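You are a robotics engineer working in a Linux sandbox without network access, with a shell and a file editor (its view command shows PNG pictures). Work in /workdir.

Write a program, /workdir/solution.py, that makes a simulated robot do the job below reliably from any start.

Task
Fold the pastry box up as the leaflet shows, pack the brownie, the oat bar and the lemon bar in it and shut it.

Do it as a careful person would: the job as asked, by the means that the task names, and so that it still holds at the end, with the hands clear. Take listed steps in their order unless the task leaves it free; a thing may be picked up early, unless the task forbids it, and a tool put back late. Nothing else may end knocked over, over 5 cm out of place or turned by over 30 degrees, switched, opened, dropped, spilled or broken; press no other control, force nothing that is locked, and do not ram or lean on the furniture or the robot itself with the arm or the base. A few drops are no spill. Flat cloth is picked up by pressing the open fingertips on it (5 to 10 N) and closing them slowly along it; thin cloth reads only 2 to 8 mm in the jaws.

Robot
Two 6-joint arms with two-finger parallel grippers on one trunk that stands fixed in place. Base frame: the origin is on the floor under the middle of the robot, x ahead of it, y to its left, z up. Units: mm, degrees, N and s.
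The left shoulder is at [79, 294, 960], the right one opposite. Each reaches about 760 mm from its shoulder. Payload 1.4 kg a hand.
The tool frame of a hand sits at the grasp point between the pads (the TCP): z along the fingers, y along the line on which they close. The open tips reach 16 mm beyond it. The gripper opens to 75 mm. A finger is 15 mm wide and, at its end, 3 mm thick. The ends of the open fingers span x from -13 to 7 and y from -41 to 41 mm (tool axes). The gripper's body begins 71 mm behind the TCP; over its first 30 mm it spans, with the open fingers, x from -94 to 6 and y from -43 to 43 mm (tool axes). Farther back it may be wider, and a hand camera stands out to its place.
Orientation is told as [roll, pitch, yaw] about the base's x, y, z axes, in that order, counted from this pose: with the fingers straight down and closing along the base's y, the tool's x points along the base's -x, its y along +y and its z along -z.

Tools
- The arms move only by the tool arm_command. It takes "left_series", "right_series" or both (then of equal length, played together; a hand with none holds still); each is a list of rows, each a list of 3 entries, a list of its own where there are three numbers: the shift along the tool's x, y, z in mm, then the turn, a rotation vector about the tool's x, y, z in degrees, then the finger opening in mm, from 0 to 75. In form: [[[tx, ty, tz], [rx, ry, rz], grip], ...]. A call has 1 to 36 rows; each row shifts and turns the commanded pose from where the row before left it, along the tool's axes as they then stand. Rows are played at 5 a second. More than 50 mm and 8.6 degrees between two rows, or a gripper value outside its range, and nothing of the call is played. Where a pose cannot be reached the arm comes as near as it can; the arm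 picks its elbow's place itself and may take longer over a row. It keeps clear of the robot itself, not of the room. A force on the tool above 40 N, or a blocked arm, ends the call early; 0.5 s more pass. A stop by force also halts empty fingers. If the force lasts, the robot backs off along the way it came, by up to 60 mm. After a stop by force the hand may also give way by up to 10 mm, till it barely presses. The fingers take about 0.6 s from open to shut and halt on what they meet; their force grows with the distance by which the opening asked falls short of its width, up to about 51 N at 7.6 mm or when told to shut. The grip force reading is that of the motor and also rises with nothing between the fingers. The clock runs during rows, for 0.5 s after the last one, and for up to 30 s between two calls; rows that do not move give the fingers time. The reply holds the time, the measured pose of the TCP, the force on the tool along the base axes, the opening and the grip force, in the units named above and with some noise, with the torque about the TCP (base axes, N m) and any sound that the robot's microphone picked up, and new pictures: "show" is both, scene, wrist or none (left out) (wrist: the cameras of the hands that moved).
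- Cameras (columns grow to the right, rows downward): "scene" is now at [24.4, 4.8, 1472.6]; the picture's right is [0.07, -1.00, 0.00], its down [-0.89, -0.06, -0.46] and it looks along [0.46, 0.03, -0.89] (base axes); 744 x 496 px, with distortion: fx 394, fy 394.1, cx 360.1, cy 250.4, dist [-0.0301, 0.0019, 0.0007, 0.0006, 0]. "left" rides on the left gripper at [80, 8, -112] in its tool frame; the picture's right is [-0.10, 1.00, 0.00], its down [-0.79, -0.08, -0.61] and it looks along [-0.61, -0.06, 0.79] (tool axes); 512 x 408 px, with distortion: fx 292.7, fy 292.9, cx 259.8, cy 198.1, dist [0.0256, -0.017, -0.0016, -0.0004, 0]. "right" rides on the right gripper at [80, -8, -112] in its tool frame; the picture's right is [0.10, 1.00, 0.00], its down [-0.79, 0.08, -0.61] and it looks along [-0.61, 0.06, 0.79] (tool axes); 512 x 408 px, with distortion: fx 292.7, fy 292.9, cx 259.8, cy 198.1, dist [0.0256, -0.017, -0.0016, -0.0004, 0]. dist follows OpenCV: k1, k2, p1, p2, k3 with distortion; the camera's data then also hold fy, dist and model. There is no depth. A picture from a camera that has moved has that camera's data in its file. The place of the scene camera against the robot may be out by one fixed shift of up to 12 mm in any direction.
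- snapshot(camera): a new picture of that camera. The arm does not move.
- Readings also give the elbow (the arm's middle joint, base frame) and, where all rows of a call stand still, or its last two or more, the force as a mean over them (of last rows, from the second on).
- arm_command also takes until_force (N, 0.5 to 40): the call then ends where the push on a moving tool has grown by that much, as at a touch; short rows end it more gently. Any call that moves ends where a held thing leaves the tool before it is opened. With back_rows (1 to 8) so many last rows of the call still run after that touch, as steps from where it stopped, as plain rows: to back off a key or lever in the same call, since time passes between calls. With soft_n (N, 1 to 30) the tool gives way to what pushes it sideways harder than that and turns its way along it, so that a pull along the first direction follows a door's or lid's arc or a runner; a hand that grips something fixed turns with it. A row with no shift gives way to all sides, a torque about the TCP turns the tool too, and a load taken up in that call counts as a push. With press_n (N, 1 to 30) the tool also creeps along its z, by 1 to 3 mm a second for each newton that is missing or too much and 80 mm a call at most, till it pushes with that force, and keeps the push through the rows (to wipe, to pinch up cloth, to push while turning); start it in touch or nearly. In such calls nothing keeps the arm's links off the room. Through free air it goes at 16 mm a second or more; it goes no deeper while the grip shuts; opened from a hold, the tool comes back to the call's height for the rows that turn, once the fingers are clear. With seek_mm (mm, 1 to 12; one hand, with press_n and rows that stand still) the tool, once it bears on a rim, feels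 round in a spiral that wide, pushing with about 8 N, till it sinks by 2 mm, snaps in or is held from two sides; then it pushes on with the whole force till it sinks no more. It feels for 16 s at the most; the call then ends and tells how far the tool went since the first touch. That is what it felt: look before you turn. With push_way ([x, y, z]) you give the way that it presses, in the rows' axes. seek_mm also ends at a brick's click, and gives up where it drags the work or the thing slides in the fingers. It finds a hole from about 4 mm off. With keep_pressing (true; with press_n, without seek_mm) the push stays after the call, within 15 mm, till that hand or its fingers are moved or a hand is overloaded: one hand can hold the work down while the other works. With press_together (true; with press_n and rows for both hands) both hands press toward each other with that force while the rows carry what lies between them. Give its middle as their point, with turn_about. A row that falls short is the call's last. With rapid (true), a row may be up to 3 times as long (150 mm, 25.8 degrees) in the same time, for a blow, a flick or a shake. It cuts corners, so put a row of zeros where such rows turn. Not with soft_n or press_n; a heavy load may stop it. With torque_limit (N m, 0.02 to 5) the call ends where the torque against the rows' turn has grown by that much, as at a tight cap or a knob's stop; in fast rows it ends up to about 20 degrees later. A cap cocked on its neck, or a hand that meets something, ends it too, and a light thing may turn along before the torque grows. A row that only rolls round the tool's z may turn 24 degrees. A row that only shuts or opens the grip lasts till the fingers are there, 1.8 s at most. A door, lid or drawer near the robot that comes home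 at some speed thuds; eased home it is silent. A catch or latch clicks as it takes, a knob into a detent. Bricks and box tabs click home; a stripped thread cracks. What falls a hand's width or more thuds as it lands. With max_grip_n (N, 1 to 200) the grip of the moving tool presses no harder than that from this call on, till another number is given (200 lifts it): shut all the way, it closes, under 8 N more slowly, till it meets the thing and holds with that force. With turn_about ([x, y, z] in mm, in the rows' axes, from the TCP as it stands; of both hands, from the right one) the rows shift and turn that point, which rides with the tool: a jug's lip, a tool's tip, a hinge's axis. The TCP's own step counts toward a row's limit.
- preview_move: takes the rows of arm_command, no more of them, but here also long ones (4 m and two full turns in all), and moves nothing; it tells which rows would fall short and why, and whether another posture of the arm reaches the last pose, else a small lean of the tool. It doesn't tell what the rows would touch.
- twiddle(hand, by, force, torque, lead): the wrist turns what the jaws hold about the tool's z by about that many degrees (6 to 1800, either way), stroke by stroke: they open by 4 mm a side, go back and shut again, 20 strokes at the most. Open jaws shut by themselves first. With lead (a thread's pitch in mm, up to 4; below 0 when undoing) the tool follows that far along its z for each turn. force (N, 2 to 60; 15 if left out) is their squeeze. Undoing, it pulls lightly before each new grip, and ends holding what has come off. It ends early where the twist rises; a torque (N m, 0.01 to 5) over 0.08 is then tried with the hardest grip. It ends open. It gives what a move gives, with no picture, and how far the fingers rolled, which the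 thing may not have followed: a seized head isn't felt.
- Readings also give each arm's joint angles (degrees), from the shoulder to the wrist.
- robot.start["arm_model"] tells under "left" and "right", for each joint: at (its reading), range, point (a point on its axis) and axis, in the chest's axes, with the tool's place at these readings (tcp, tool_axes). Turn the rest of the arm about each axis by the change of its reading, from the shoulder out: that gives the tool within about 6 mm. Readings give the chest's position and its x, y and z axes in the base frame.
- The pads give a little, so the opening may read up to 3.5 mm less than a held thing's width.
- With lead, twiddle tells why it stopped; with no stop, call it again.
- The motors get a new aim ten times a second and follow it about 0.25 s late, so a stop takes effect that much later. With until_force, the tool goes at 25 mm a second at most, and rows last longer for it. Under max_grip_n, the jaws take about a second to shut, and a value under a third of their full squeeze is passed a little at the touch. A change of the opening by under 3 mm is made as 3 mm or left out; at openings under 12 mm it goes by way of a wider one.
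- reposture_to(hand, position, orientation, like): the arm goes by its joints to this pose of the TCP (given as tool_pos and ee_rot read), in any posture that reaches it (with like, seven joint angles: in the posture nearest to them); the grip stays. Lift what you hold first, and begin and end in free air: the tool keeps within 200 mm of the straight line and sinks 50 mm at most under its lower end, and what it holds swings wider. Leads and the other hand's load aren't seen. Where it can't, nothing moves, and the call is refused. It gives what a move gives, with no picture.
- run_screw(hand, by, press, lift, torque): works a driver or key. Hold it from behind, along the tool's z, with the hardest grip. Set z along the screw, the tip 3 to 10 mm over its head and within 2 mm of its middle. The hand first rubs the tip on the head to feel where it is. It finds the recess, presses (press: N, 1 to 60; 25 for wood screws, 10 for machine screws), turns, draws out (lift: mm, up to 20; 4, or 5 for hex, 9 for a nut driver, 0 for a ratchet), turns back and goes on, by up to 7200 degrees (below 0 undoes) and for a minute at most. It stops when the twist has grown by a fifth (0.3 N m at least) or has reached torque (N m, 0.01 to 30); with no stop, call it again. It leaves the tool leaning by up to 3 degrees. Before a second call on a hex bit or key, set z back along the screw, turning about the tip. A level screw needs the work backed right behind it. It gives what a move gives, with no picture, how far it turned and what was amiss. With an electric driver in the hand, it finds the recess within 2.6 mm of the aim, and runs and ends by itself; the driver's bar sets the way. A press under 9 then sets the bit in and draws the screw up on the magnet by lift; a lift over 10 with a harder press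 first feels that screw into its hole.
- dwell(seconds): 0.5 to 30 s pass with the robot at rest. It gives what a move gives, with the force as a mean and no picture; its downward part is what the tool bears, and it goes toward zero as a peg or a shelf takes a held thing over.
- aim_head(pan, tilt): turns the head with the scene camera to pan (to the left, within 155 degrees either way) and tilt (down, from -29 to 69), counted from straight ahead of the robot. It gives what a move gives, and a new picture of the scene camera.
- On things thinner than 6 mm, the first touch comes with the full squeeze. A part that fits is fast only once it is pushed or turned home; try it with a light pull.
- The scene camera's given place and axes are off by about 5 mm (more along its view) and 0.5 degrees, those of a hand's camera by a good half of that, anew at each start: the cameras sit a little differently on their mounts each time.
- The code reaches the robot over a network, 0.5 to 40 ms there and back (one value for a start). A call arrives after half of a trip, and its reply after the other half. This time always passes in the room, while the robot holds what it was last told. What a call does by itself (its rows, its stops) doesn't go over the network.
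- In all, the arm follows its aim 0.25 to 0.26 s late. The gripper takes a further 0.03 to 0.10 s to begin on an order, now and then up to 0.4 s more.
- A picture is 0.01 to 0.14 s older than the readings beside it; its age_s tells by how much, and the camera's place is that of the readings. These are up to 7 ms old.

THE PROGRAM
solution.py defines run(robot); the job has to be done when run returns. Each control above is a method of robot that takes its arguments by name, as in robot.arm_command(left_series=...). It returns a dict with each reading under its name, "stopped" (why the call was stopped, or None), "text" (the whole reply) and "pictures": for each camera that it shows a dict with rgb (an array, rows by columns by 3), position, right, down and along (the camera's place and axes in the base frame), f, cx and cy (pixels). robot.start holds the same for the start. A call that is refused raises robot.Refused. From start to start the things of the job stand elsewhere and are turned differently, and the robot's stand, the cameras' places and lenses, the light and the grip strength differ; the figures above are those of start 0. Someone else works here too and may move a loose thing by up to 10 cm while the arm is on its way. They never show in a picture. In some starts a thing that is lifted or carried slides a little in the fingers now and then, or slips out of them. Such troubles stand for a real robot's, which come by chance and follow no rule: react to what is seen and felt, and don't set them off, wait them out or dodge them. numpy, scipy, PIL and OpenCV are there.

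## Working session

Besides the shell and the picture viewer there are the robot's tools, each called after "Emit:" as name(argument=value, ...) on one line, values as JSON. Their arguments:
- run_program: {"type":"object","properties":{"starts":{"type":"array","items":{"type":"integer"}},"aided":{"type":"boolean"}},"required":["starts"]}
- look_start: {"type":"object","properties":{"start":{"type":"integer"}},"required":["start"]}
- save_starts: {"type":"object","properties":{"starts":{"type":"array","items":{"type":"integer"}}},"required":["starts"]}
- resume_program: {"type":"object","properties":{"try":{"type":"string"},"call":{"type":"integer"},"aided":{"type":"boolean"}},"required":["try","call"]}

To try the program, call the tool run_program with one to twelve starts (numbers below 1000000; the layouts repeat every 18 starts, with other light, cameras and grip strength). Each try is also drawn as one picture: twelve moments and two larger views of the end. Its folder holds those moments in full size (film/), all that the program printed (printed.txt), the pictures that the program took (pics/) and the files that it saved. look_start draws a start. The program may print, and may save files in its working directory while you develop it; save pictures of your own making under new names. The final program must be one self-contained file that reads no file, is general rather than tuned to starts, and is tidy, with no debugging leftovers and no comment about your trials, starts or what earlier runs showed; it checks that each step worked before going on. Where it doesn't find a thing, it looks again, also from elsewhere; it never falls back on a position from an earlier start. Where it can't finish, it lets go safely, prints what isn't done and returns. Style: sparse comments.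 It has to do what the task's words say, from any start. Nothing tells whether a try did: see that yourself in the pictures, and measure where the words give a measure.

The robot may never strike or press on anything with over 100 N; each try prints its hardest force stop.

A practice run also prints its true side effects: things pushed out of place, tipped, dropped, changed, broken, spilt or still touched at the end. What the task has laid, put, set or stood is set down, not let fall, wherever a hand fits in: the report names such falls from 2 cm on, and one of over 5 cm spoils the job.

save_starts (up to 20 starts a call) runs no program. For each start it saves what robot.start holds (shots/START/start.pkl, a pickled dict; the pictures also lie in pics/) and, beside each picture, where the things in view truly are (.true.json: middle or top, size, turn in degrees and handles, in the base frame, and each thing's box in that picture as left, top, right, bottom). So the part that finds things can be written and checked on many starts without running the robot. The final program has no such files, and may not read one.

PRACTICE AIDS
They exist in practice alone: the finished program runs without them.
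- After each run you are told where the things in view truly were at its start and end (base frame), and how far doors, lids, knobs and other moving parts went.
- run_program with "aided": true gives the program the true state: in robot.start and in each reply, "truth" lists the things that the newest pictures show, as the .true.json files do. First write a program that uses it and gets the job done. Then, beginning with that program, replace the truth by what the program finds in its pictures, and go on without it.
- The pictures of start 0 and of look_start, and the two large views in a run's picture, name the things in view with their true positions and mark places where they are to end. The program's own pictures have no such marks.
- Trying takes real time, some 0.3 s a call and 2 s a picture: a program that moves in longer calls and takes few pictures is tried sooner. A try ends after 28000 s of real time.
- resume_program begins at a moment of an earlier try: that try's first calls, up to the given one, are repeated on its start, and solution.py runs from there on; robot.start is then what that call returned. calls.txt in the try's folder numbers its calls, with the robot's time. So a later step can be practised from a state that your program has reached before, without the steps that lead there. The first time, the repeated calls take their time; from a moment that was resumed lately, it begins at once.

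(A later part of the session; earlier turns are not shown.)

```bash
cd /workdir && ls && wc -l src/*.py old/*.py && cat src/a_math.py src/b_arm.py
```

```text
__pycache__
build.py
ck
core.py
dev.py
mont.py
off.py
old
pics
runs
shots
solution.py
src
start0
t1.py
v
   176 src/a_math.py
   127 src/b_arm.py
   152 src/c_box.py
    83 src/d_view.py
   235 src/e_find.py
   313 src/f_rig.py
   166 src/g_survey.py
    26 old/ana1.py
    48 old/ana2.py
     6 old/ana3.py
    71 old/ba.py
    49 old/blank.py
    25 old/cam.py
   728 old/core.py
   143 old/dev.py
    27 old/dry.py
    24 old/fitarm.py
    16 old/handview.py
    32 old/kin.py
    50 old/kin2.py
    13 old/lib0.py
    46 old/ops.py
    22 old/ortho_all.py
    57 old/phys.py
    16 old/sv.py
     4 old/t.py
   305 old/w.py
  2960 total
"""Folds the pastry box as its leaflet shows, packs the three cakes and shuts the lid."""
import itertools
import math
import re

import cv2
import numpy as np
from scipy.optimize import least_squares
from scipy.spatial.transform import Rotation

X, Y, Z = np.eye(3)
TABLE = 740.0
CARD = 3.0
SIDE = {'left': 1, 'right': -1}
OTHER = {'left': 'right', 'right': 'left'}


class Failed(Exception):
    pass


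# ---------------------------------------------------------------- poses
# Poses are 4 x 4 matrices. Most functions also take arrays of arguments and give arrays of poses.

def vec(*v):
    return np.stack(np.broadcast_arrays(*v), -1).astype(float)


def norm(v):
    return np.linalg.norm(v, axis=-1)


def unit(v):
    return v / norm(v)[..., None]


def sind(a):
    return np.sin(np.radians(a))


def cosd(a):
    return np.cos(np.radians(a))


def atand(y, x):
    return np.degrees(np.arctan2(y, x))


def wrap(a, period=360):
    return (a + period / 2) % period - period / 2


def frame(p=(0, 0, 0), R=np.eye(3)):
    T = np.zeros(np.broadcast_shapes(np.shape(p)[:-1], R.shape[:-2]) + (4, 4))
    T[..., :3, :3], T[..., :3, 3], T[..., 3, 3] = R, p, 1
    return T


def move(x, y, z):
    return frame(vec(x, y, z))


def turn(axis, deg):
    k = np.cross(np.eye(3), axis)
    deg = np.asarray(deg, float)[..., None, None]
    return frame(R=np.eye(3) + sind(deg) * k + (1 - cosd(deg)) * (k @ k))


def up(height):
    return move(0, 0, height)


def on_table(x, y, yaw, height=0):
    return move(x, y, TABLE + height) @ turn(Z, yaw)


def origin(T):
    return T[..., :3, 3]


def yaw_of(T):
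    return atand(T[..., 1, 0], T[..., 0, 0])


def inv(T):
    R = np.swapaxes(T[..., :3, :3], -1, -2)
    return frame(-(R @ T[..., :3, 3:])[..., 0], R)


def apply(T, P):
    P = np.asarray(P, float)
    shift = origin(T)[..., None, :] if P.ndim > 1 and T.ndim > 2 else origin(T)
    return P @ np.swapaxes(T[..., :3, :3], -1, -2) + shift


def rotvec(T):
    return Rotation.from_matrix(T[..., :3, :3]).as_rotvec(degrees=True)


def nudge(x):
    return frame(x[..., :3], Rotation.from_rotvec(x[..., 3:6], degrees=True).as_matrix())


def twist(T):
    return np.concatenate([origin(T), rotvec(T)], -1)


def blend(A, B, t):
    return A @ nudge(np.asarray(t, float)[..., None] * twist(inv(A) @ B))


def apart(A, B):
    """Distance and angle between two poses."""
    d = twist(inv(A) @ B)
    return norm(d[..., :3]), norm(d[..., 3:])


def steps_between(A, B, step, angle):
    distance, turned = apart(A, B)
    return max(1, math.ceil(max(distance / step, turned / angle) - 1e-9))


def line(A, B, step=20, angle=6):
    n = steps_between(A, B, step, angle)
    return blend(A, B, np.arange(1, n + 1) / n)


def join(*parts):
    """Strings poses and paths together; a path runs along the last axis before the matrices."""
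    parts = [T[None] if T.ndim == 2 else T for T in parts]
    batch = np.broadcast_shapes(*(T.shape[:-3] for T in parts))
    return np.concatenate([np.broadcast_to(T, batch + T.shape[-3:]) for T in parts], -3)


def through(keys, rows):
    """Goes from each key (a row of numbers) to the next in so many rows; gives one array a column."""
    keys = np.array(keys, float)
    legs = zip(keys, keys[1:], np.broadcast_to(rows, len(keys) - 1))
    return np.vstack([keys[:1]] + [np.linspace(a, b, n + 1)[1:] for a, b, n in legs]).T


def combinations(*choices):
    return np.array(list(itertools.product(*choices)), float)


def lattice(x, y, z=0):
    return combinations(x, y, [z])


def search(score, centre, spread, count=200, rounds=8, enough=np.inf):
    """Cross-entropy search for the numbers with the highest score; score takes many rows of them at once."""
    rng = np.random.default_rng(0)
    pool = centre + np.asarray(spread) * rng.normal(size=(2 * count, len(spread)))
    pool[0] = centre
    scores = score(pool)
    for _ in range(rounds):
        best = np.argsort(-scores)[:count // 8]
        pool, scores = pool[best], scores[best]
        if scores[0] >= enough:
            break
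        a, b, c = (pool[rng.integers(len(pool), size=count)] for _ in range(3))
        new = a + 0.55 * (b - c) + 0.25 * pool.std(0) * rng.normal(size=a.shape)
        pool, scores = np.vstack([pool, new]), np.r_[scores, score(new)]
    return pool[scores.argmax()], scores.max()


def solve(errors, spread, soft, start=None, rounds=4):
    """Robust Gauss-Newton fit; spread is how far each unknown is expected to lie from zero."""
    spread = np.asarray(spread, float)
    x = np.zeros(len(spread)) if start is None else np.array(start, float)
    for _ in range(rounds):
        e = errors(x)
        J = np.array([(errors(x + d) - e) / 1e-3 for d in np.eye(len(x)) * 1e-3]).T
        w = 1 / (1 + (e / soft) ** 2) ** 2 / (4 * soft) ** 2
        x = x - np.linalg.solve(J.T @ (J * w[:, None]) + np.diag(spread ** -2), J.T @ (w * e) + x / spread ** 2)
    return x
# ---------------------------------------------------------------- the arms

DOWN = np.diag([-1.0, 1, -1, 1])
JOINT_LO = vec(-148, -88, 30, -88, 2, -118)
JOINT_HI = vec(173, 118, 175, 88, 178, 118)
JOINT_GIVE = vec(0.3, 0.19, 0.24, 3.0, 3.3, 4.0)  # degrees for each N m
UPPER, FORE, FORE_BEND = 264.0, math.hypot(245, 60), atand(60, 245)
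TIP = vec(1.5, 0, 16)
TOE = vec(7, 0, 16)


def attitude(yaw, pitch=0, roll=0):
    """Fingers down and the camera behind, heading yaw; pitch swings the tips ahead, roll to the left."""
    return turn(Z, yaw) @ turn(Y, -pitch) @ turn(X, roll) @ DOWN


def tip_at(p, yaw, pitch=0, roll=0, point=TIP):
    return frame(p) @ attitude(yaw, pitch, roll) @ frame(-point)


def back_off(T, distance):
    return T @ move(0, 0, -np.asarray(distance, float))


def shoulder_of(side):
    return vec(60, 300 * SIDE[side], 960)


def heading(side, p):
    d = p - shoulder_of(side)
    return atand(d[..., 1], d[..., 0])


def skeleton(side, q):
    """The tool's pose and the places of shoulder, elbow and both wrist joints."""
    s = SIDE[side]
    q0, q1, q2, q3, q4, q5 = np.moveaxis(q, -1, 0)[..., None]
    out = X * cosd(q0) - Y * s * sind(q0)
    across = Y * cosd(q0) + X * s * sind(q0)
    shoulder = shoulder_of(side) + 20 * out
    elbow = shoulder + UPPER * (out * sind(q1) + Z * cosd(q1))
    a = q1 + q2 - FORE_BEND
    wrist = elbow + FORE * (out * sind(a) + Z * cosd(a))
    a = q1 + q2 + q3
    link, x0 = out * sind(a) + Z * cosd(a), out * cosd(a) - Z * sind(a)
    z = link * sind(q4) - s * across * cosd(q4)
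    y0 = link * s * cosd(q4) + across * sind(q4)
    x, y = x0 * cosd(q5) - s * y0 * sind(q5), s * x0 * sind(q5) + y0 * cosd(q5)
    knuckle = wrist + 74 * link
    return frame(knuckle + 44 * x + 166.3 * z, np.stack([x, y, z], -1)), (shoulder, elbow, wrist, knuckle, x0, across)


def joints_for(side, T):
    """Joint angles for a tool pose; out of reach, the elbow's angle lies below its range."""
    s = SIDE[side]
    x, z = T[..., :3, 0], T[..., :3, 2]
    w = origin(T) - 44 * x - 166.3 * z - shoulder_of(side)
    az = atand(w[..., 1], w[..., 0])
    c, n = cosd(az), sind(az)
    x_out, x_across = x[..., 0] * c + x[..., 1] * n, x[..., 1] * c - x[..., 0] * n
    z_out, z_across = z[..., 0] * c + z[..., 1] * n, z[..., 1] * c - z[..., 0] * n
    pitch = wrap(atand(-z[..., 2], z_out) - 90) + 90
    swing = np.degrees(np.arcsin(np.clip(z_across, -1, 1)))
    r, h = np.hypot(w[..., 0], w[..., 1]) - 20 - 74 * cosd(pitch), w[..., 2] + 74 * sind(pitch)
    stretch = (r * r + h * h - UPPER ** 2 - FORE ** 2) / (2 * UPPER * FORE)
    bend = np.degrees(np.arccos(np.clip(stretch, -1, 1)))
    q1 = atand(r, h) - atand(FORE * sind(bend), UPPER + FORE * cosd(bend))
    q2 = bend + FORE_BEND
    roll = atand(x_across * cosd(swing) - (x_out * cosd(pitch) - x[..., 2] * sind(pitch)) * sind(swing),
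                 -x_out * sind(pitch) - x[..., 2] * cosd(pitch))
    return vec(-s * az, q1, q2 - 80 * np.maximum(stretch - 1, 0), pitch + 90 - q1 - q2, 90 + s * swing, -s * roll)


def slack(q):
    """Degrees that the tightest joint has left."""
    return np.minimum(q - JOINT_LO, JOINT_HI - q).min(-1)


def gravity_levers(side, q):
    """The weight's torque on each joint, in N m."""
    T, (shoulder, elbow, wrist, knuckle, x0, across) = skeleton(side, q)
    masses = [(12, (shoulder + elbow) / 2), (10, (elbow + wrist) / 2), (5, knuckle), (9, apply(T, (-40, 0, -105)))]
    pivots = [(shoulder, across), (elbow, across), (wrist, across), (knuckle, -SIDE[side] * x0)]
    torque = np.zeros(q.shape)
    for i, (p, axis) in enumerate(pivots):
        moment = sum(m * (c - p) for m, c in masses[i:])
        torque[..., i + 1] = (moment[..., 0] * axis[..., 1] - moment[..., 1] * axis[..., 0]) / 1000
    return torque


def leaning(side, T, force, point):
    """The aim at which the soft joints hold the tool at T while its point presses with that force."""
    q = joints_for(side, T)

    def place(q):
        return origin(skeleton(side, q)[0] @ frame(point))

    torque = vec(*(((place(q + d) - place(q)) * force).sum(-1) for d in np.eye(6) * 0.01)) / math.radians(10)
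    return skeleton(side, q + JOINT_GIVE * torque)[0]


# Spheres (x, y, z, radius) that cover the hand, in the tool frame; a finger's y counts from its pad.
FINGER = np.array([(1.5, 1, 12, 4), (-4, 2, 2, 7), (-1, 3, -12, 8), (-20, 3, -10, 8), (-3, 7, -30, 10), (-22, 7, -27, 10),
                   (-42, 7, -24, 10), (-7, 11, -54, 14), (-40, 11, -52, 14), (-62, 10, -42, 12), (-80, 11, -60, 14)], float)
PALM = np.array([(x, y, -86, 22) for x in (-13, -43, -73) for y in (-23, 23)]
                + [(-43, 0, z, 31) for z in (-110, -140, -170)] + [(-80, 0, -108, 18)]
                + [(10, 0, -125, 9), (35, 0, -125, 9), (60, 0, -125, 9), (88, 0, -122, 20)], float)
HAND = np.vstack([np.repeat(FINGER, 2, 0) * np.tile([(1, 1, 1, 1), (1, -1, 1, 1)], (len(FINGER), 1)), PALM])
JAW = np.r_[np.tile([0.5, -0.5], len(FINGER)), np.zeros(len(PALM))]
TIPS, FINGERS = 4, 2 * len(FINGER)
RADII = np.r_[HAND[:, 3], 42, 36, 44, 38, 38, 40, 52, 56, 56, 42, 42]


def arm_spheres(side, q, opening):
    """Centres of the spheres that cover a hand and its arm, fingertips first."""
    T, (shoulder, elbow, wrist, knuckle, x0, across) = skeleton(side, q)
    bulge = elbow + 60 * (sind(FORE_BEND) * (wrist - elbow) + cosd(FORE_BEND) * np.cross(wrist - elbow, across)) / FORE
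    links = [knuckle - 60 * x0, knuckle] + [wrist + t * (bulge - wrist) for t in (0, 0.18, 0.36, 0.54, 0.74, 0.95)]
    links += [shoulder + t * (elbow - shoulder) for t in (1, 0.72, 0.48)]
    hand = apply(T, HAND[:, :3] + (np.asarray(opening, float)[..., None] * JAW)[..., None] * Y)
    return np.concatenate([hand, np.stack(links, -2)], -2)


def arm_gap(a, b):
    """How far two arms keep from each other."""
    squares = (a * a).sum(-1)[..., None] + (b * b).sum(-1)[..., None, :] - 2 * a @ np.swapaxes(b, -1, -2)
    return (np.sqrt(np.maximum(squares, 0)) - RADII[:, None] - RADII).min((-1, -2))
```

```bash
cd /workdir && cat src/c_box.py src/d_view.py
```

```text
# ---------------------------------------------------------------- the box
# The box frame stands on the table under the base's middle, with y toward the lid.

def mirrored(half):
    return half + [(-x, y) for x, y in half[::-1]]


class Panel:
    """A panel in its own frame: x along its crease, y out over it, z = 0 in the middle of the card."""

    def __init__(self, parent, at, facing, outline):
        self.parent = parent
        self.seat = move(*at, 0 if parent else CARD / 2) @ turn(Z, facing)
        outline = np.array(outline, np.float32)
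        if cv2.contourArea(outline, oriented=True) < 0:
            outline = outline[::-1].copy()
        self.outline = np.c_[outline, np.zeros(len(outline))]
        self.low, self.high = self.outline.min(0) - Z * CARD / 2, self.outline.max(0) + Z * CARD / 2
        self.reach = self.high[1]
        hull = cv2.convexHull(outline)[:, 0].astype(float)
        self.normals = unit(np.roll(hull, -1, 0) - hull)[:, ::-1] * (1, -1)
        self.limits = (hull * self.normals).sum(1)

    def holds(self, P):
        return (P[..., :2] @ self.normals.T <= self.limits).all(-1)


def all_panels():
    panels = {
        'base': Panel(None, (0, 0), 0, mirrored([(91.3, -96.7), (91.3, 96.7)])),
        'front': Panel('base', (0, -96.7), 180, mirrored([(92.8, 0), (92.8, 55.3)])),
        'top': Panel('front', (0, 55.3), 0, mirrored([(88.5, 0), (88.5, 6.5)])),
        'inner': Panel('top', (0, 6.5), 0, mirrored([(88.5, 0), (85.7, 53.5), (70, 53.5), (68, 56.5), (36, 56.5), (34, 53.5)])),
        'back': Panel('base', (0, 96.7), 0, mirrored([(91.5, 0), (91.5, 55.2)])),
        'lid': Panel('back', (0, 55.2), 0, mirrored([(86.8, 0), (86.8, 182.1)])),
        'flap': Panel('lid', (0, 182.1), 0, mirrored([(82.8, 0), (71.2, 47.6)]))}
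    for name, s in (('near', -1), ('far', 1)):
        panels[name + ' side'] = Panel('base', (s * 91.3, 0), -90 * s, mirrored([(93.5, 0), (93.5, 55.3)]))
        for ear, t, end in (('front', s, 59.9), ('back', -s, 58.2)):
            corners = [(3.2, 0), (53.3, 0), (53.3, 38.5), (44, end), (3.2, end)]
            panels[f'{name} {ear} ear'] = Panel(name + ' side', (t * 93.5, 0), -90 * t, [(-t * x, y) for x, y in corners])
        corners = [(3.1, 0), (8.4, 11.8), (18.3, 24), (35.5, 36.2), (57.6, 47.4), (158.1, 47.4), (176.5, 0)]
        panels[name + ' wing'] = Panel('lid', (s * 86.8, 0), -90 * s, [(-s * x, y) for x, y in corners])
    return panels


PANELS = all_panels()
NAMES = list(PANELS)


def unfold(angles):
    """Each panel's pose in the box frame."""
    poses = {None: np.eye(4)}
    for name, panel in PANELS.items():
        poses[name] = poses[panel.parent] @ panel.seat @ turn(X, angles.get(name, 0))
    del poses[None]
    return poses


def hinge(angles, name):
    return unfold({**angles, name: 0})[name]


def with_children(names):
    family = set(names)
    for name, panel in PANELS.items():
        if panel.parent in family:
            family.add(name)
    return family


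class Marks:
    """Points on panels, each with the direction across the edge or line that it lies on."""

    def __init__(self, segments, spacing=4):
        rows = []
        for name, a, b in segments:
            way = unit(np.subtract(b, a, dtype=float))
            for t in np.arange(2.5, math.dist(a, b) - 2.4, spacing):
                rows.append((NAMES.index(name), *(a + t * way), 0, 1, way[1], -way[0], 0, 0, 0, 0, 1, 0))
        rows = np.array(rows)
        self.panel, self.local = rows[:, 0].astype(int), rows[:, 1:].reshape(-1, 3, 4)

    def placed(self, angles, pick=slice(None)):
        """The points, their directions and their panels' normals, in the box frame."""
        poses = np.array(list(unfold(angles).values()))
        return np.einsum('nij,nkj->kni', poses[self.panel[pick], :3], self.local[pick])


EDGES = Marks([(name, a[:2], b[:2]) for name, p in PANELS.items() for a, b in zip(p.outline, np.roll(p.outline, -1, 0))])
# Dark lines of the flat blank: slots, slits and creases.
LINES = Marks([('base', (s * x0, y0), (s * x1, y1)) for s in (1, -1) for x0, y0, x1, y1 in (
    (36, -90, 70, -90), (93.6, -97, 93.6, -149), (93.2, 97, 93.2, 147), (0, -96.8, 88, -96.8), (0, 96.7, 88, 96.7),
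    (91.3, -85, 91.3, 85), (0, 151.9, 84, 151.9), (0, 334, 80, 334), (86.8, 165, 86.8, 325), (98, 93.4, 143, 93.4),
    (98, -93.5, 143, -93.5))])


def card_distance(eye, rays, angles):
    """How far along each ray from eye (box frame) it first meets the card."""
    first = np.full(len(rays), np.inf)
    for name, T in unfold(angles).items():
        start, way = apply(inv(T), eye), rays @ T[:3, :3]
        for face in (CARD / 2, -CARD / 2):
            t = (face - start[2]) / np.where(abs(way[:, 2]) < 1e-9, 1e-9, way[:, 2])
            hit = (t > 0) & PANELS[name].holds(start + t[:, None] * way)
            first = np.where(hit, np.minimum(first, t), first)
    return first


CAKES = {'brownie': vec(55, 55, 24), 'oat bar': vec(85, 45, 22), 'lemon bar': vec(70, 45, 21)}


# ---------------------------------------------------------------- the room

class Block:
    def __init__(self, T, low, high):
        self.T, self.into, self.low, self.high = T, inv(T), np.array(low, float), np.array(high, float)

    def distance(self, P):
        """Signed distance of points from the block."""
        beyond = abs(apply(self.into, P) - (self.high + self.low) / 2) - (self.high - self.low) / 2
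        x, y, z = np.moveaxis(beyond, -1, 0)
        deepest = np.maximum(np.maximum(x, y), z)
        return np.where(deepest < 0, deepest, np.sqrt(np.maximum(x, 0) ** 2 + np.maximum(y, 0) ** 2 + np.maximum(z, 0) ** 2))

    def hides(self, eye, P, rim=0):
        start = apply(self.into, eye)
        way = apply(self.into, P) - start + 1e-9
        a, b = (self.low - rim - start) / way, (self.high + rim - start) / way
        return np.minimum(a, b).max(-1).clip(0) < np.maximum(a, b).min(-1).clip(None, 1)


CHEST = Block(np.eye(4), (-100, -382, 797), (169, 382, 862))
NECK = Block(np.eye(4), (-70, -60, 860), (65, 60, 1600))
TABLE_SIZE = vec(1100, 700)
LEAFLET_SIZE, LEAFLET_LEAN = vec(420, 316), 33


def furniture(table):
    """What stands round the table, whose frame has x along its near edge to the right and y away from that edge."""
    half = TABLE_SIZE[0] / 2
    return [Block(table, (half, -2000, -700), (half + 500, 2000, 1500)),
            Block(table, (-half - 900, -2000, -700), (-half - 20, 2000, 330)),
            Block(table, (-half, 470, -100), (half, 1000, 150))]


def leaflet_block(foot):
    return Block(foot @ turn(X, 90 - LEAFLET_LEAN), (-LEAFLET_SIZE[0] / 2, 0, -150), (LEAFLET_SIZE[0] / 2, LEAFLET_SIZE[1], 0))


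def cake_block(name, T):
    return Block(T, CAKES[name] * (-0.5, -0.5, 0), CAKES[name] * (0.5, 0.5, 1))
# ---------------------------------------------------------------- pictures

class View:
    """A picture with its lens. T is the camera's pose; arms holds the spheres of the arms that may hide things."""

    def __init__(self, picture):
        self.rgb = np.asarray(picture['rgb'])
        axes = np.array([picture['right'], picture['down'], picture['along']], float).T
        self.T = self.told = frame(picture['position'], Rotation.from_matrix(axes).as_matrix())
        self.K = np.array([[picture['f'], 0, picture['cx']],
                           [0, picture.get('fy', picture['f']), picture['cy']], [0, 0, 1]], float)
        self.D = np.array(picture.get('dist', np.zeros(5)), float)
        self.colour = cv2.GaussianBlur(self.rgb.astype(np.float32), (0, 0), 0.8) + 1
        self.red = np.ascontiguousarray(self.colour[..., 0])
        self.warm = self.red - self.colour[..., 2]
        self.tint = np.log(self.red / self.colour[..., 2])
        self.arms, self.read = [], None

    def pixels(self, P, T=None):
        Q = apply(inv(self.T if T is None else T), P)
        depth = np.maximum(Q[..., 2], 1e-3)
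        x, y = np.clip(Q[..., 0] / depth, -1.6, 1.6), np.clip(Q[..., 1] / depth, -1.6, 1.6)
        r = x * x + y * y
        k1, k2, p1, p2, k3 = self.D
        f = 1 + r * (k1 + r * (k2 + r * k3))
        u = x * f + 2 * p1 * x * y + p2 * (r + 2 * x * x)
        v = y * f + p1 * (r + 2 * y * y) + 2 * p2 * x * y
        return vec(self.K[0, 0] * u + self.K[0, 2], self.K[1, 1] * v + self.K[1, 2])

    def rays(self, uv, T=None):
        flat = cv2.undistortPoints(np.asarray(uv, float).reshape(-1, 1, 2), self.K, self.D).reshape(-1, 2)
        return unit(np.c_[flat, np.ones(len(flat))] @ (self.T if T is None else T)[:3, :3].T)

    def inside(self, uv, border=5):
        return ((uv > border) & (uv < np.array(self.rgb.shape[1::-1]) - 1 - border)).all(-1)

    def sees(self, P):
        """Which points lie in the picture and are not hidden by the robot."""
        eye = origin(self.T)
        hidden = CHEST.hides(eye, P, 10)
        for centres in self.arms:
            hidden = hidden | hidden_by(centres, eye, P)
        return self.inside(self.pixels(P)) & ~hidden


def hidden_by(centres, eye, P):
    radii = 1.05 * RADII + 4
    outside = norm(centres - eye) > radii + 15
    c, radii = centres[outside] - eye, radii[outside]
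    along = unit(P - eye) @ c.T
    return ((norm(c) ** 2 - along ** 2 < radii ** 2) & (along > 0) & (along < norm(P - eye)[..., None] + radii)).any(-1)


def sample(image, uv):
    flat = np.asarray(uv, np.float32).reshape(-1, 2)
    padded = np.resize(flat, (len(flat) // 1000 + 1, 1000, 2))
    values = cv2.remap(image, padded, None, cv2.INTER_LINEAR, borderMode=cv2.BORDER_REPLICATE)
    return values.reshape((-1,) + image.shape[2:])[:len(flat)].reshape(np.shape(uv)[:-1] + image.shape[2:])


class Plan:
    """The room at one height as the views show it from above; colours are logarithms."""
    CELL = 4.0

    def __init__(self, views, height=0):
        x, y = np.meshgrid(np.arange(-400, 1300, self.CELL), np.arange(-1000, 1300, self.CELL))
        self.points = vec(x, y, TABLE + height)
        self.seen, colour = np.zeros(x.shape, bool), np.ones(x.shape + (3,), np.float32)
        for view in views:
            new = ~self.seen & view.inside(view.pixels(self.points))
            new[new] = view.sees(self.points[new])
            colour[new] = sample(view.colour, view.pixels(self.points[new]))
            self.seen |= new
        self.shade = shade_of(colour)

    def read(self, image, P):
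        return sample(image.astype(np.float32), (P[..., :2] - self.points[0, 0, :2]) / self.CELL)


def shade_of(colour):
    """Brightness, red against blue and red against green."""
    red, green, blue = np.moveaxis(np.log(colour), -1, 0)
    return vec(red, red - blue, red - green)
```

```bash
cd /workdir && cat src/e_find.py
```

```text
# ---------------------------------------------------------------- finding the box

def find_box(views, angles, guess=None):
    """Coarse pose of the box: its outline laid over the card's colour, seen from above."""
    plan = Plan(views)
    light, tint = plan.shade[..., 0], plan.shade[..., 1]
    near = plan.seen & (norm(plan.points - (400, 0, TABLE)) < 380) & (light > 3.9)
    grey, brown = np.percentile(tint[near], [25, 93])
    card = np.clip((tint - grey) / (brown - grey), 0, 1)
    card[light < np.median(light[near & (card > 0.8)]) - 0.9] = 0.2
    card = np.where(plan.seen, card - 0.35, 0).astype(np.float32)
    eye, half = origin(views[0].T), 115
    centre = vec(400, 0, TABLE) if guess is None else origin(guess)
    far = norm(plan.points - centre)[half:-half, half:-half] > (450 if guess is None else 180)
    best = None
    for yaw in np.arange(0, 360, 3) if guess is None else yaw_of(guess) + np.arange(-45, 46, 3):
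        shape = np.zeros((2 * half + 1,) * 2, np.uint8)
        for name, T in unfold(angles).items():
            P = apply(on_table(*centre[:2], yaw) @ T, PANELS[name].outline)
            P = eye + (P - eye) * (TABLE - eye[2]) / (P[:, 2:] - eye[2])
            cv2.fillPoly(shape, [np.round((P - centre)[:, :2] / plan.CELL + half).astype(np.int32)], 1)
        ring = cv2.dilate(shape, np.ones((13, 13), np.uint8)) - shape
        score = cv2.matchTemplate(card, (shape / shape.sum() - ring / ring.sum()).astype(np.float32), cv2.TM_CCORR)
        score[far] = -1
        _, peak, _, (i, j) = cv2.minMaxLoc(score)
        if best is None or peak > best[0]:
            best = peak, on_table(*plan.points[j + half, i + half, :2], yaw)
    return best[1]


class Match:
    """Where the box's outline (and the flat blank's lines) show within reach pixels of where they are expected.

    T is the camera's pose in the box frame.
    """

    def __init__(self, view, T, angles, reach, lines=False, names=NAMES):
        self.view, self.expected, self.parts = view, 0, []
        self.steps = np.arange(-reach, reach + 0.01, 0.5)
        for marks in (EDGES, LINES) if lines else (EDGES,):
            pick = np.flatnonzero(np.isin(marks.panel, [NAMES.index(n) for n in names]))
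            P, out, normal = marks.placed(angles, pick)
            seen = view.sees(apply(view.T @ inv(T), P)) & view.inside(view.pixels(P, T), 6)
            if seen.sum() > 2:
                self.add(marks, T, angles, pick[seen], P[seen], out[seen], normal[seen])

    def add(self, marks, T, angles, pick, P, out, normal):
        view = self.view
        uv = view.pixels(P, T)
        along = view.pixels(P + np.cross(normal, out), T) - uv
        n = unit(along[:, ::-1] * (1, -1) + 1e-9)
        scale = ((view.pixels(P + out, T) - uv) * n).sum(1)
        n *= np.where(scale < 0, -1, 1)[:, None]
        lift = np.full(len(P), CARD / 2)
        if marks is EDGES:
            lift *= np.sign(((view.pixels(P + normal, T) - uv) * n).sum(1))
        uv = view.pixels(P + lift[:, None] * normal, T)
        if marks is EDGES:
            def covered(d):
                return np.isfinite(card_distance(origin(T), view.rays(uv + d * n, T), angles))

            keep = ~covered(1.5) & ~covered(4) & ~covered(8) & covered(-3)
            pick, lift, uv, n, along = (a[keep] for a in (pick, lift, uv, n, along))
            self.expected += len(pick)
            gain, least = self.edge_gain(uv, n), 0.2
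        else:
            gain, least = self.line_gain(uv, n, np.maximum(2.5, 4 * abs(scale))[:, None]), 0.025
        k, i = gain.argmax(1), np.arange(len(pick))
        ok = (gain[i, k] > least) & (k > 0) & (k < len(self.steps) - 1)
        k = np.clip(k, 1, len(self.steps) - 2)
        a, b, c = gain[i, k - 1], gain[i, k], gain[i, k + 1]
        found = uv + n * (self.steps[k] + 0.25 * (a - c) / np.minimum(a - 2 * b + c, -1e-6))[:, None]
        weight = np.sqrt(np.minimum(norm(along) / 0.5, 1)) * (1 if marks is EDGES else 0.5)
        self.parts.append((marks, pick[ok], lift[ok], found[ok], n[ok] * weight[ok, None]))

    def profile(self, image, uv, n, offset):
        return sample(image, uv[:, None] + (self.steps + offset)[..., None] * n[:, None])

    def edge_gain(self, uv, n):
        (warm_in, warm_out), (red_in, red_out), (tint_in, tint_out) = (
            [self.profile(image, uv, n, s * d) for s in (-1, 1)]
            for image, d in ((self.view.warm, 1), (self.view.red, 3), (self.view.tint, 3)))
        return (warm_in - warm_out) / (0.35 * red_in + 8) * (red_out > 0.3 * red_in) * (tint_in - tint_out > 0.22)

    def line_gain(self, uv, n, width):
        left, a, b, c, right = (self.profile(self.view.red, uv, n, d * width) for d in (-1, -0.25, 0, 0.25, 1))
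        tint = np.minimum(*(self.profile(self.view.tint, uv, n, d * width) for d in (-1, 1)))
        on_card = tint > np.median(sample(self.view.tint, uv)) - 0.2
        return ((left + right) / 2 - (a + b + c) / 3) / (np.minimum(left, right) + 1) * on_card

    def errors(self, T, angles):
        errors = [np.zeros(0)]
        for marks, pick, lift, found, n in self.parts:
            P, _, normal = marks.placed(angles, pick)
            errors.append(((self.view.pixels(P + lift[:, None] * normal, T) - found) * n).sum(1))
        return np.concatenate(errors)


def fit_box(views, box, angles, loose=None, spread=(30, 30, 10), reaches=(8, 5, 3, 3)):
    """Fits the box's place and the loose angles (name: how far off it may be) to the views.

    Gives the pose, the angles, and the share and number of the outline's points that agree.
    """
    loose = loose or {}

    def state(x):
        changed = {name: angles.get(name, 0) + d for name, d in zip(loose, x[3:])}
        return move(x[0], x[1], 0) @ box @ turn(Z, x[2]), {**angles, **changed}

    def errors(x):
        pose, folds = state(x)
        return np.concatenate([m.errors(inv(pose) @ m.view.T, folds) for m in matches])

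    x = np.zeros(3 + len(loose))
    for reach in reaches:
        pose, folds = state(x)
        matches = [Match(v, inv(pose) @ v.T, folds, reach * (1 if v.read is None else 2.5)) for v in views]
        x = solve(errors, np.r_[spread, list(loose.values())], reach / 4, x)
    agree = int((abs(errors(x)) < 1.3).sum())
    return *state(x), agree / max(sum(m.expected for m in matches), 1), agree


def best_angles(views, box, angles, choices):
    """Of these choices of angles, the one whose outline the views bear out most."""
    names = with_children(choices[0])

    def support(choice):
        folds = {**angles, **choice}
        matches = [Match(v, inv(box) @ v.T, folds, 4 if v.read is None else 10, names=names) for v in views]
        errors = np.concatenate([m.errors(inv(box) @ m.view.T, folds) / (1 if m.view.read is None else 2.5) for m in matches])
        return np.exp(-(errors / 2.5) ** 2).sum() - 0.3 * sum(m.expected for m in matches)

    return {**angles, **max(choices, key=support)}


def locate_camera(view, T, reaches=(28, 28, 14, 7, 3)):
    """The camera's pose over the flat blank from the guess T, the whitening matrix of its error, and the points used."""
    x = np.zeros(6)
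    for reach in reaches:
        match = Match(view, T @ nudge(x), {}, reach, lines=True)
        x = solve(lambda y: match.errors(T @ nudge(y), {}), [12] * 3 + [4] * 3, reach / 4, x)
    T = T @ nudge(x)
    e = match.errors(T, {})
    J = np.array([(match.errors(T @ nudge(d), {}) - e) / 1e-3 for d in np.eye(6) * 1e-3]).T[abs(e) < 0.7]
    cover = np.linalg.inv(J.T @ J / 0.8 ** 2 + 1e-4 * np.eye(6))
    if view.read is not None:
        cover += np.diag([0.45 ** 2] * 3 + [0.12 ** 2] * 3)
    return T, np.linalg.inv(np.linalg.cholesky(cover)), len(J)


# ---------------------------------------------------------------- finding the other things

def near_to(shade, wanted, tolerance):
    return np.exp(-0.5 * (((shade - wanted) / tolerance) ** 2).sum(-1) ** 2)


def find_table(plan, box):
    """The table's frame and the shade of its top."""
    P = apply(inv(box), plan.points)
    beside = np.maximum(abs(P[..., 0]) - 147, abs(P[..., 1] - 85) - 297)
    close = plan.seen & (beside > -20) & (beside < 60)
    ring = plan.shade[close]
    grey = ring[near_to(ring[::5, None], ring[::5], (0.15, 0.03, 0.02)).sum(1).argmax() * 5]
    shade = cv2.GaussianBlur(plan.shade, (0, 0), 1)
    even = (np.hypot(*np.gradient(shade[..., 0])) < 0.022) & (near_to(shade, grey, (0.32, 0.05, 0.035)) > 0.4)
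    _, parts = cv2.connectedComponents(cv2.erode((even & plan.seen).astype(np.uint8), None), connectivity=4)
    top = cv2.dilate((np.isin(parts, parts[close]) & (parts > 0)).astype(np.float32), None, iterations=3)
    known = cv2.erode((plan.seen & (beside > 0)).astype(np.float32), None, iterations=3)
    top, other = cv2.blur(top, (3, 3)), cv2.blur(known * (1 - top), (3, 3))
    w, d = TABLE_SIZE
    corners = np.array([(-w / 2, 0), (w / 2, 0), (w / 2, d), (-w / 2, d)])
    rim = Marks([('base', a, b) for a, b in zip(corners, np.roll(corners, -1, 0))], 25).local[..., :3]
    area = lattice(np.arange(-w / 2 + 40, w / 2, 85), np.arange(40, d, 88))

    def score(x, band=9):
        T = on_table(*x.T)
        inner, outer = (apply(T, rim[:, 0] + s * band * rim[:, 1]) for s in (-1, 1))
        edges = plan.read(top, inner) * (plan.read(other, outer) - plan.read(top, outer))
        return edges.sum(1) + plan.read(top, apply(T, area)).sum(1)

    found = []
    for yaw in yaw_of(box) - 90 + np.arange(-48, 49, 3):
        x = apply(on_table(*origin(box)[:2], yaw), lattice(np.arange(-300, 300, 20), np.arange(-380, -40, 20)))
        x[:, 2] = yaw
        scores = score(x, 18)
        found.append((scores.max(), *x[scores.argmax()]))
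    return on_table(*search(score, max(found)[1:], (12, 12, 2), 150)[0]), grey


def find_leaflet(plan, eye, table, grey):
    """The frame at the middle of the leaflet's foot."""
    d = plan.shade - grey
    white = np.clip((d[..., 0] - 0.25) / 0.2, 0, 1) * (d[..., 1] < 0.2)
    worth = np.where(plan.seen, white - 0.5, 0)
    x, y, _ = lattice(np.arange(-236, 237, 8), np.arange(-28, 150, 8)).T
    depth = np.minimum(LEAFLET_SIZE[0] / 2 - abs(x), y)
    x, y, sign = (a[depth < 30] for a in (x, y, np.sign(depth)))
    face = apply(turn(X, 90 - LEAFLET_LEAN), vec(x, y, 0))

    def pose(x):
        return table @ move(x[..., 0], x[..., 1], 0) @ turn(Z, x[..., 2])

    def score(x):
        P = apply(pose(x), face)
        return plan.read(worth, eye + (P - eye) * (TABLE - eye[2]) / (P[..., 2:] - eye[2])) @ sign

    return pose(search(score, vec(0, 420, 0), (70, 45, 9), 400, 14)[0])


CAKE_SHADES = {'brownie': ((-0.6, 0.36, 0.25), (0.45, 0.22, 0.13)), 'oat bar': ((0.35, 1.1, 0.4), (0.55, 0.38, 0.15)),
               'lemon bar': ((0.6, 0.55, 0.1), (0.45, 0.28, 0.055))}


def find_cake(views, name, grey, allowed, floor=0):
    """The pose of a cake's foot and how well its colour fills that place; allowed tells where it may lie."""
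    size = CAKES[name]
    plan = Plan(views, floor + 0.7 * size[2])
    like = near_to(plan.shade - grey, *CAKE_SHADES[name]) * plan.seen * allowed(plan.points)
    blob = cv2.blur(like, (9, 9)) - 0.7 * cv2.blur(like, (31, 31))
    centre = plan.points[np.unravel_index(blob.argmax(), blob.shape)]
    view = max(views, key=lambda v: v.sees(centre + lattice((-35, 0, 35), (-35, 0, 35))).sum())
    P = centre + lattice(np.arange(-80, 81, 2.5), np.arange(-80, 81, 2.5))
    P = P[view.sees(P)]
    worth = near_to(shade_of(sample(view.colour, view.pixels(P))) - grey, *CAKE_SHADES[name]) - 0.3

    def inside(x):
        block = inv(on_table(*x.T, floor + size[2] / 2))
        start = apply(block, origin(view.T))[:, None]
        way = apply(block, P) - start + 1e-9
        a, b = (-size / 2 - start) / way, (size / 2 - start) / way
        return np.clip((np.maximum(a, b).min(-1) - np.minimum(a, b).max(-1)) * norm(way) / 4 + 0.5, 0, 1)

    x, _ = search(lambda x: inside(x) @ worth, vec(*centre[:2], 0), (8, 8, 50), 60, 12)
    filled = inside(x[None])[0] @ (worth + 0.3) * 2.5 ** 2 / (size[0] * size[1])
    return on_table(*x, floor), filled
```

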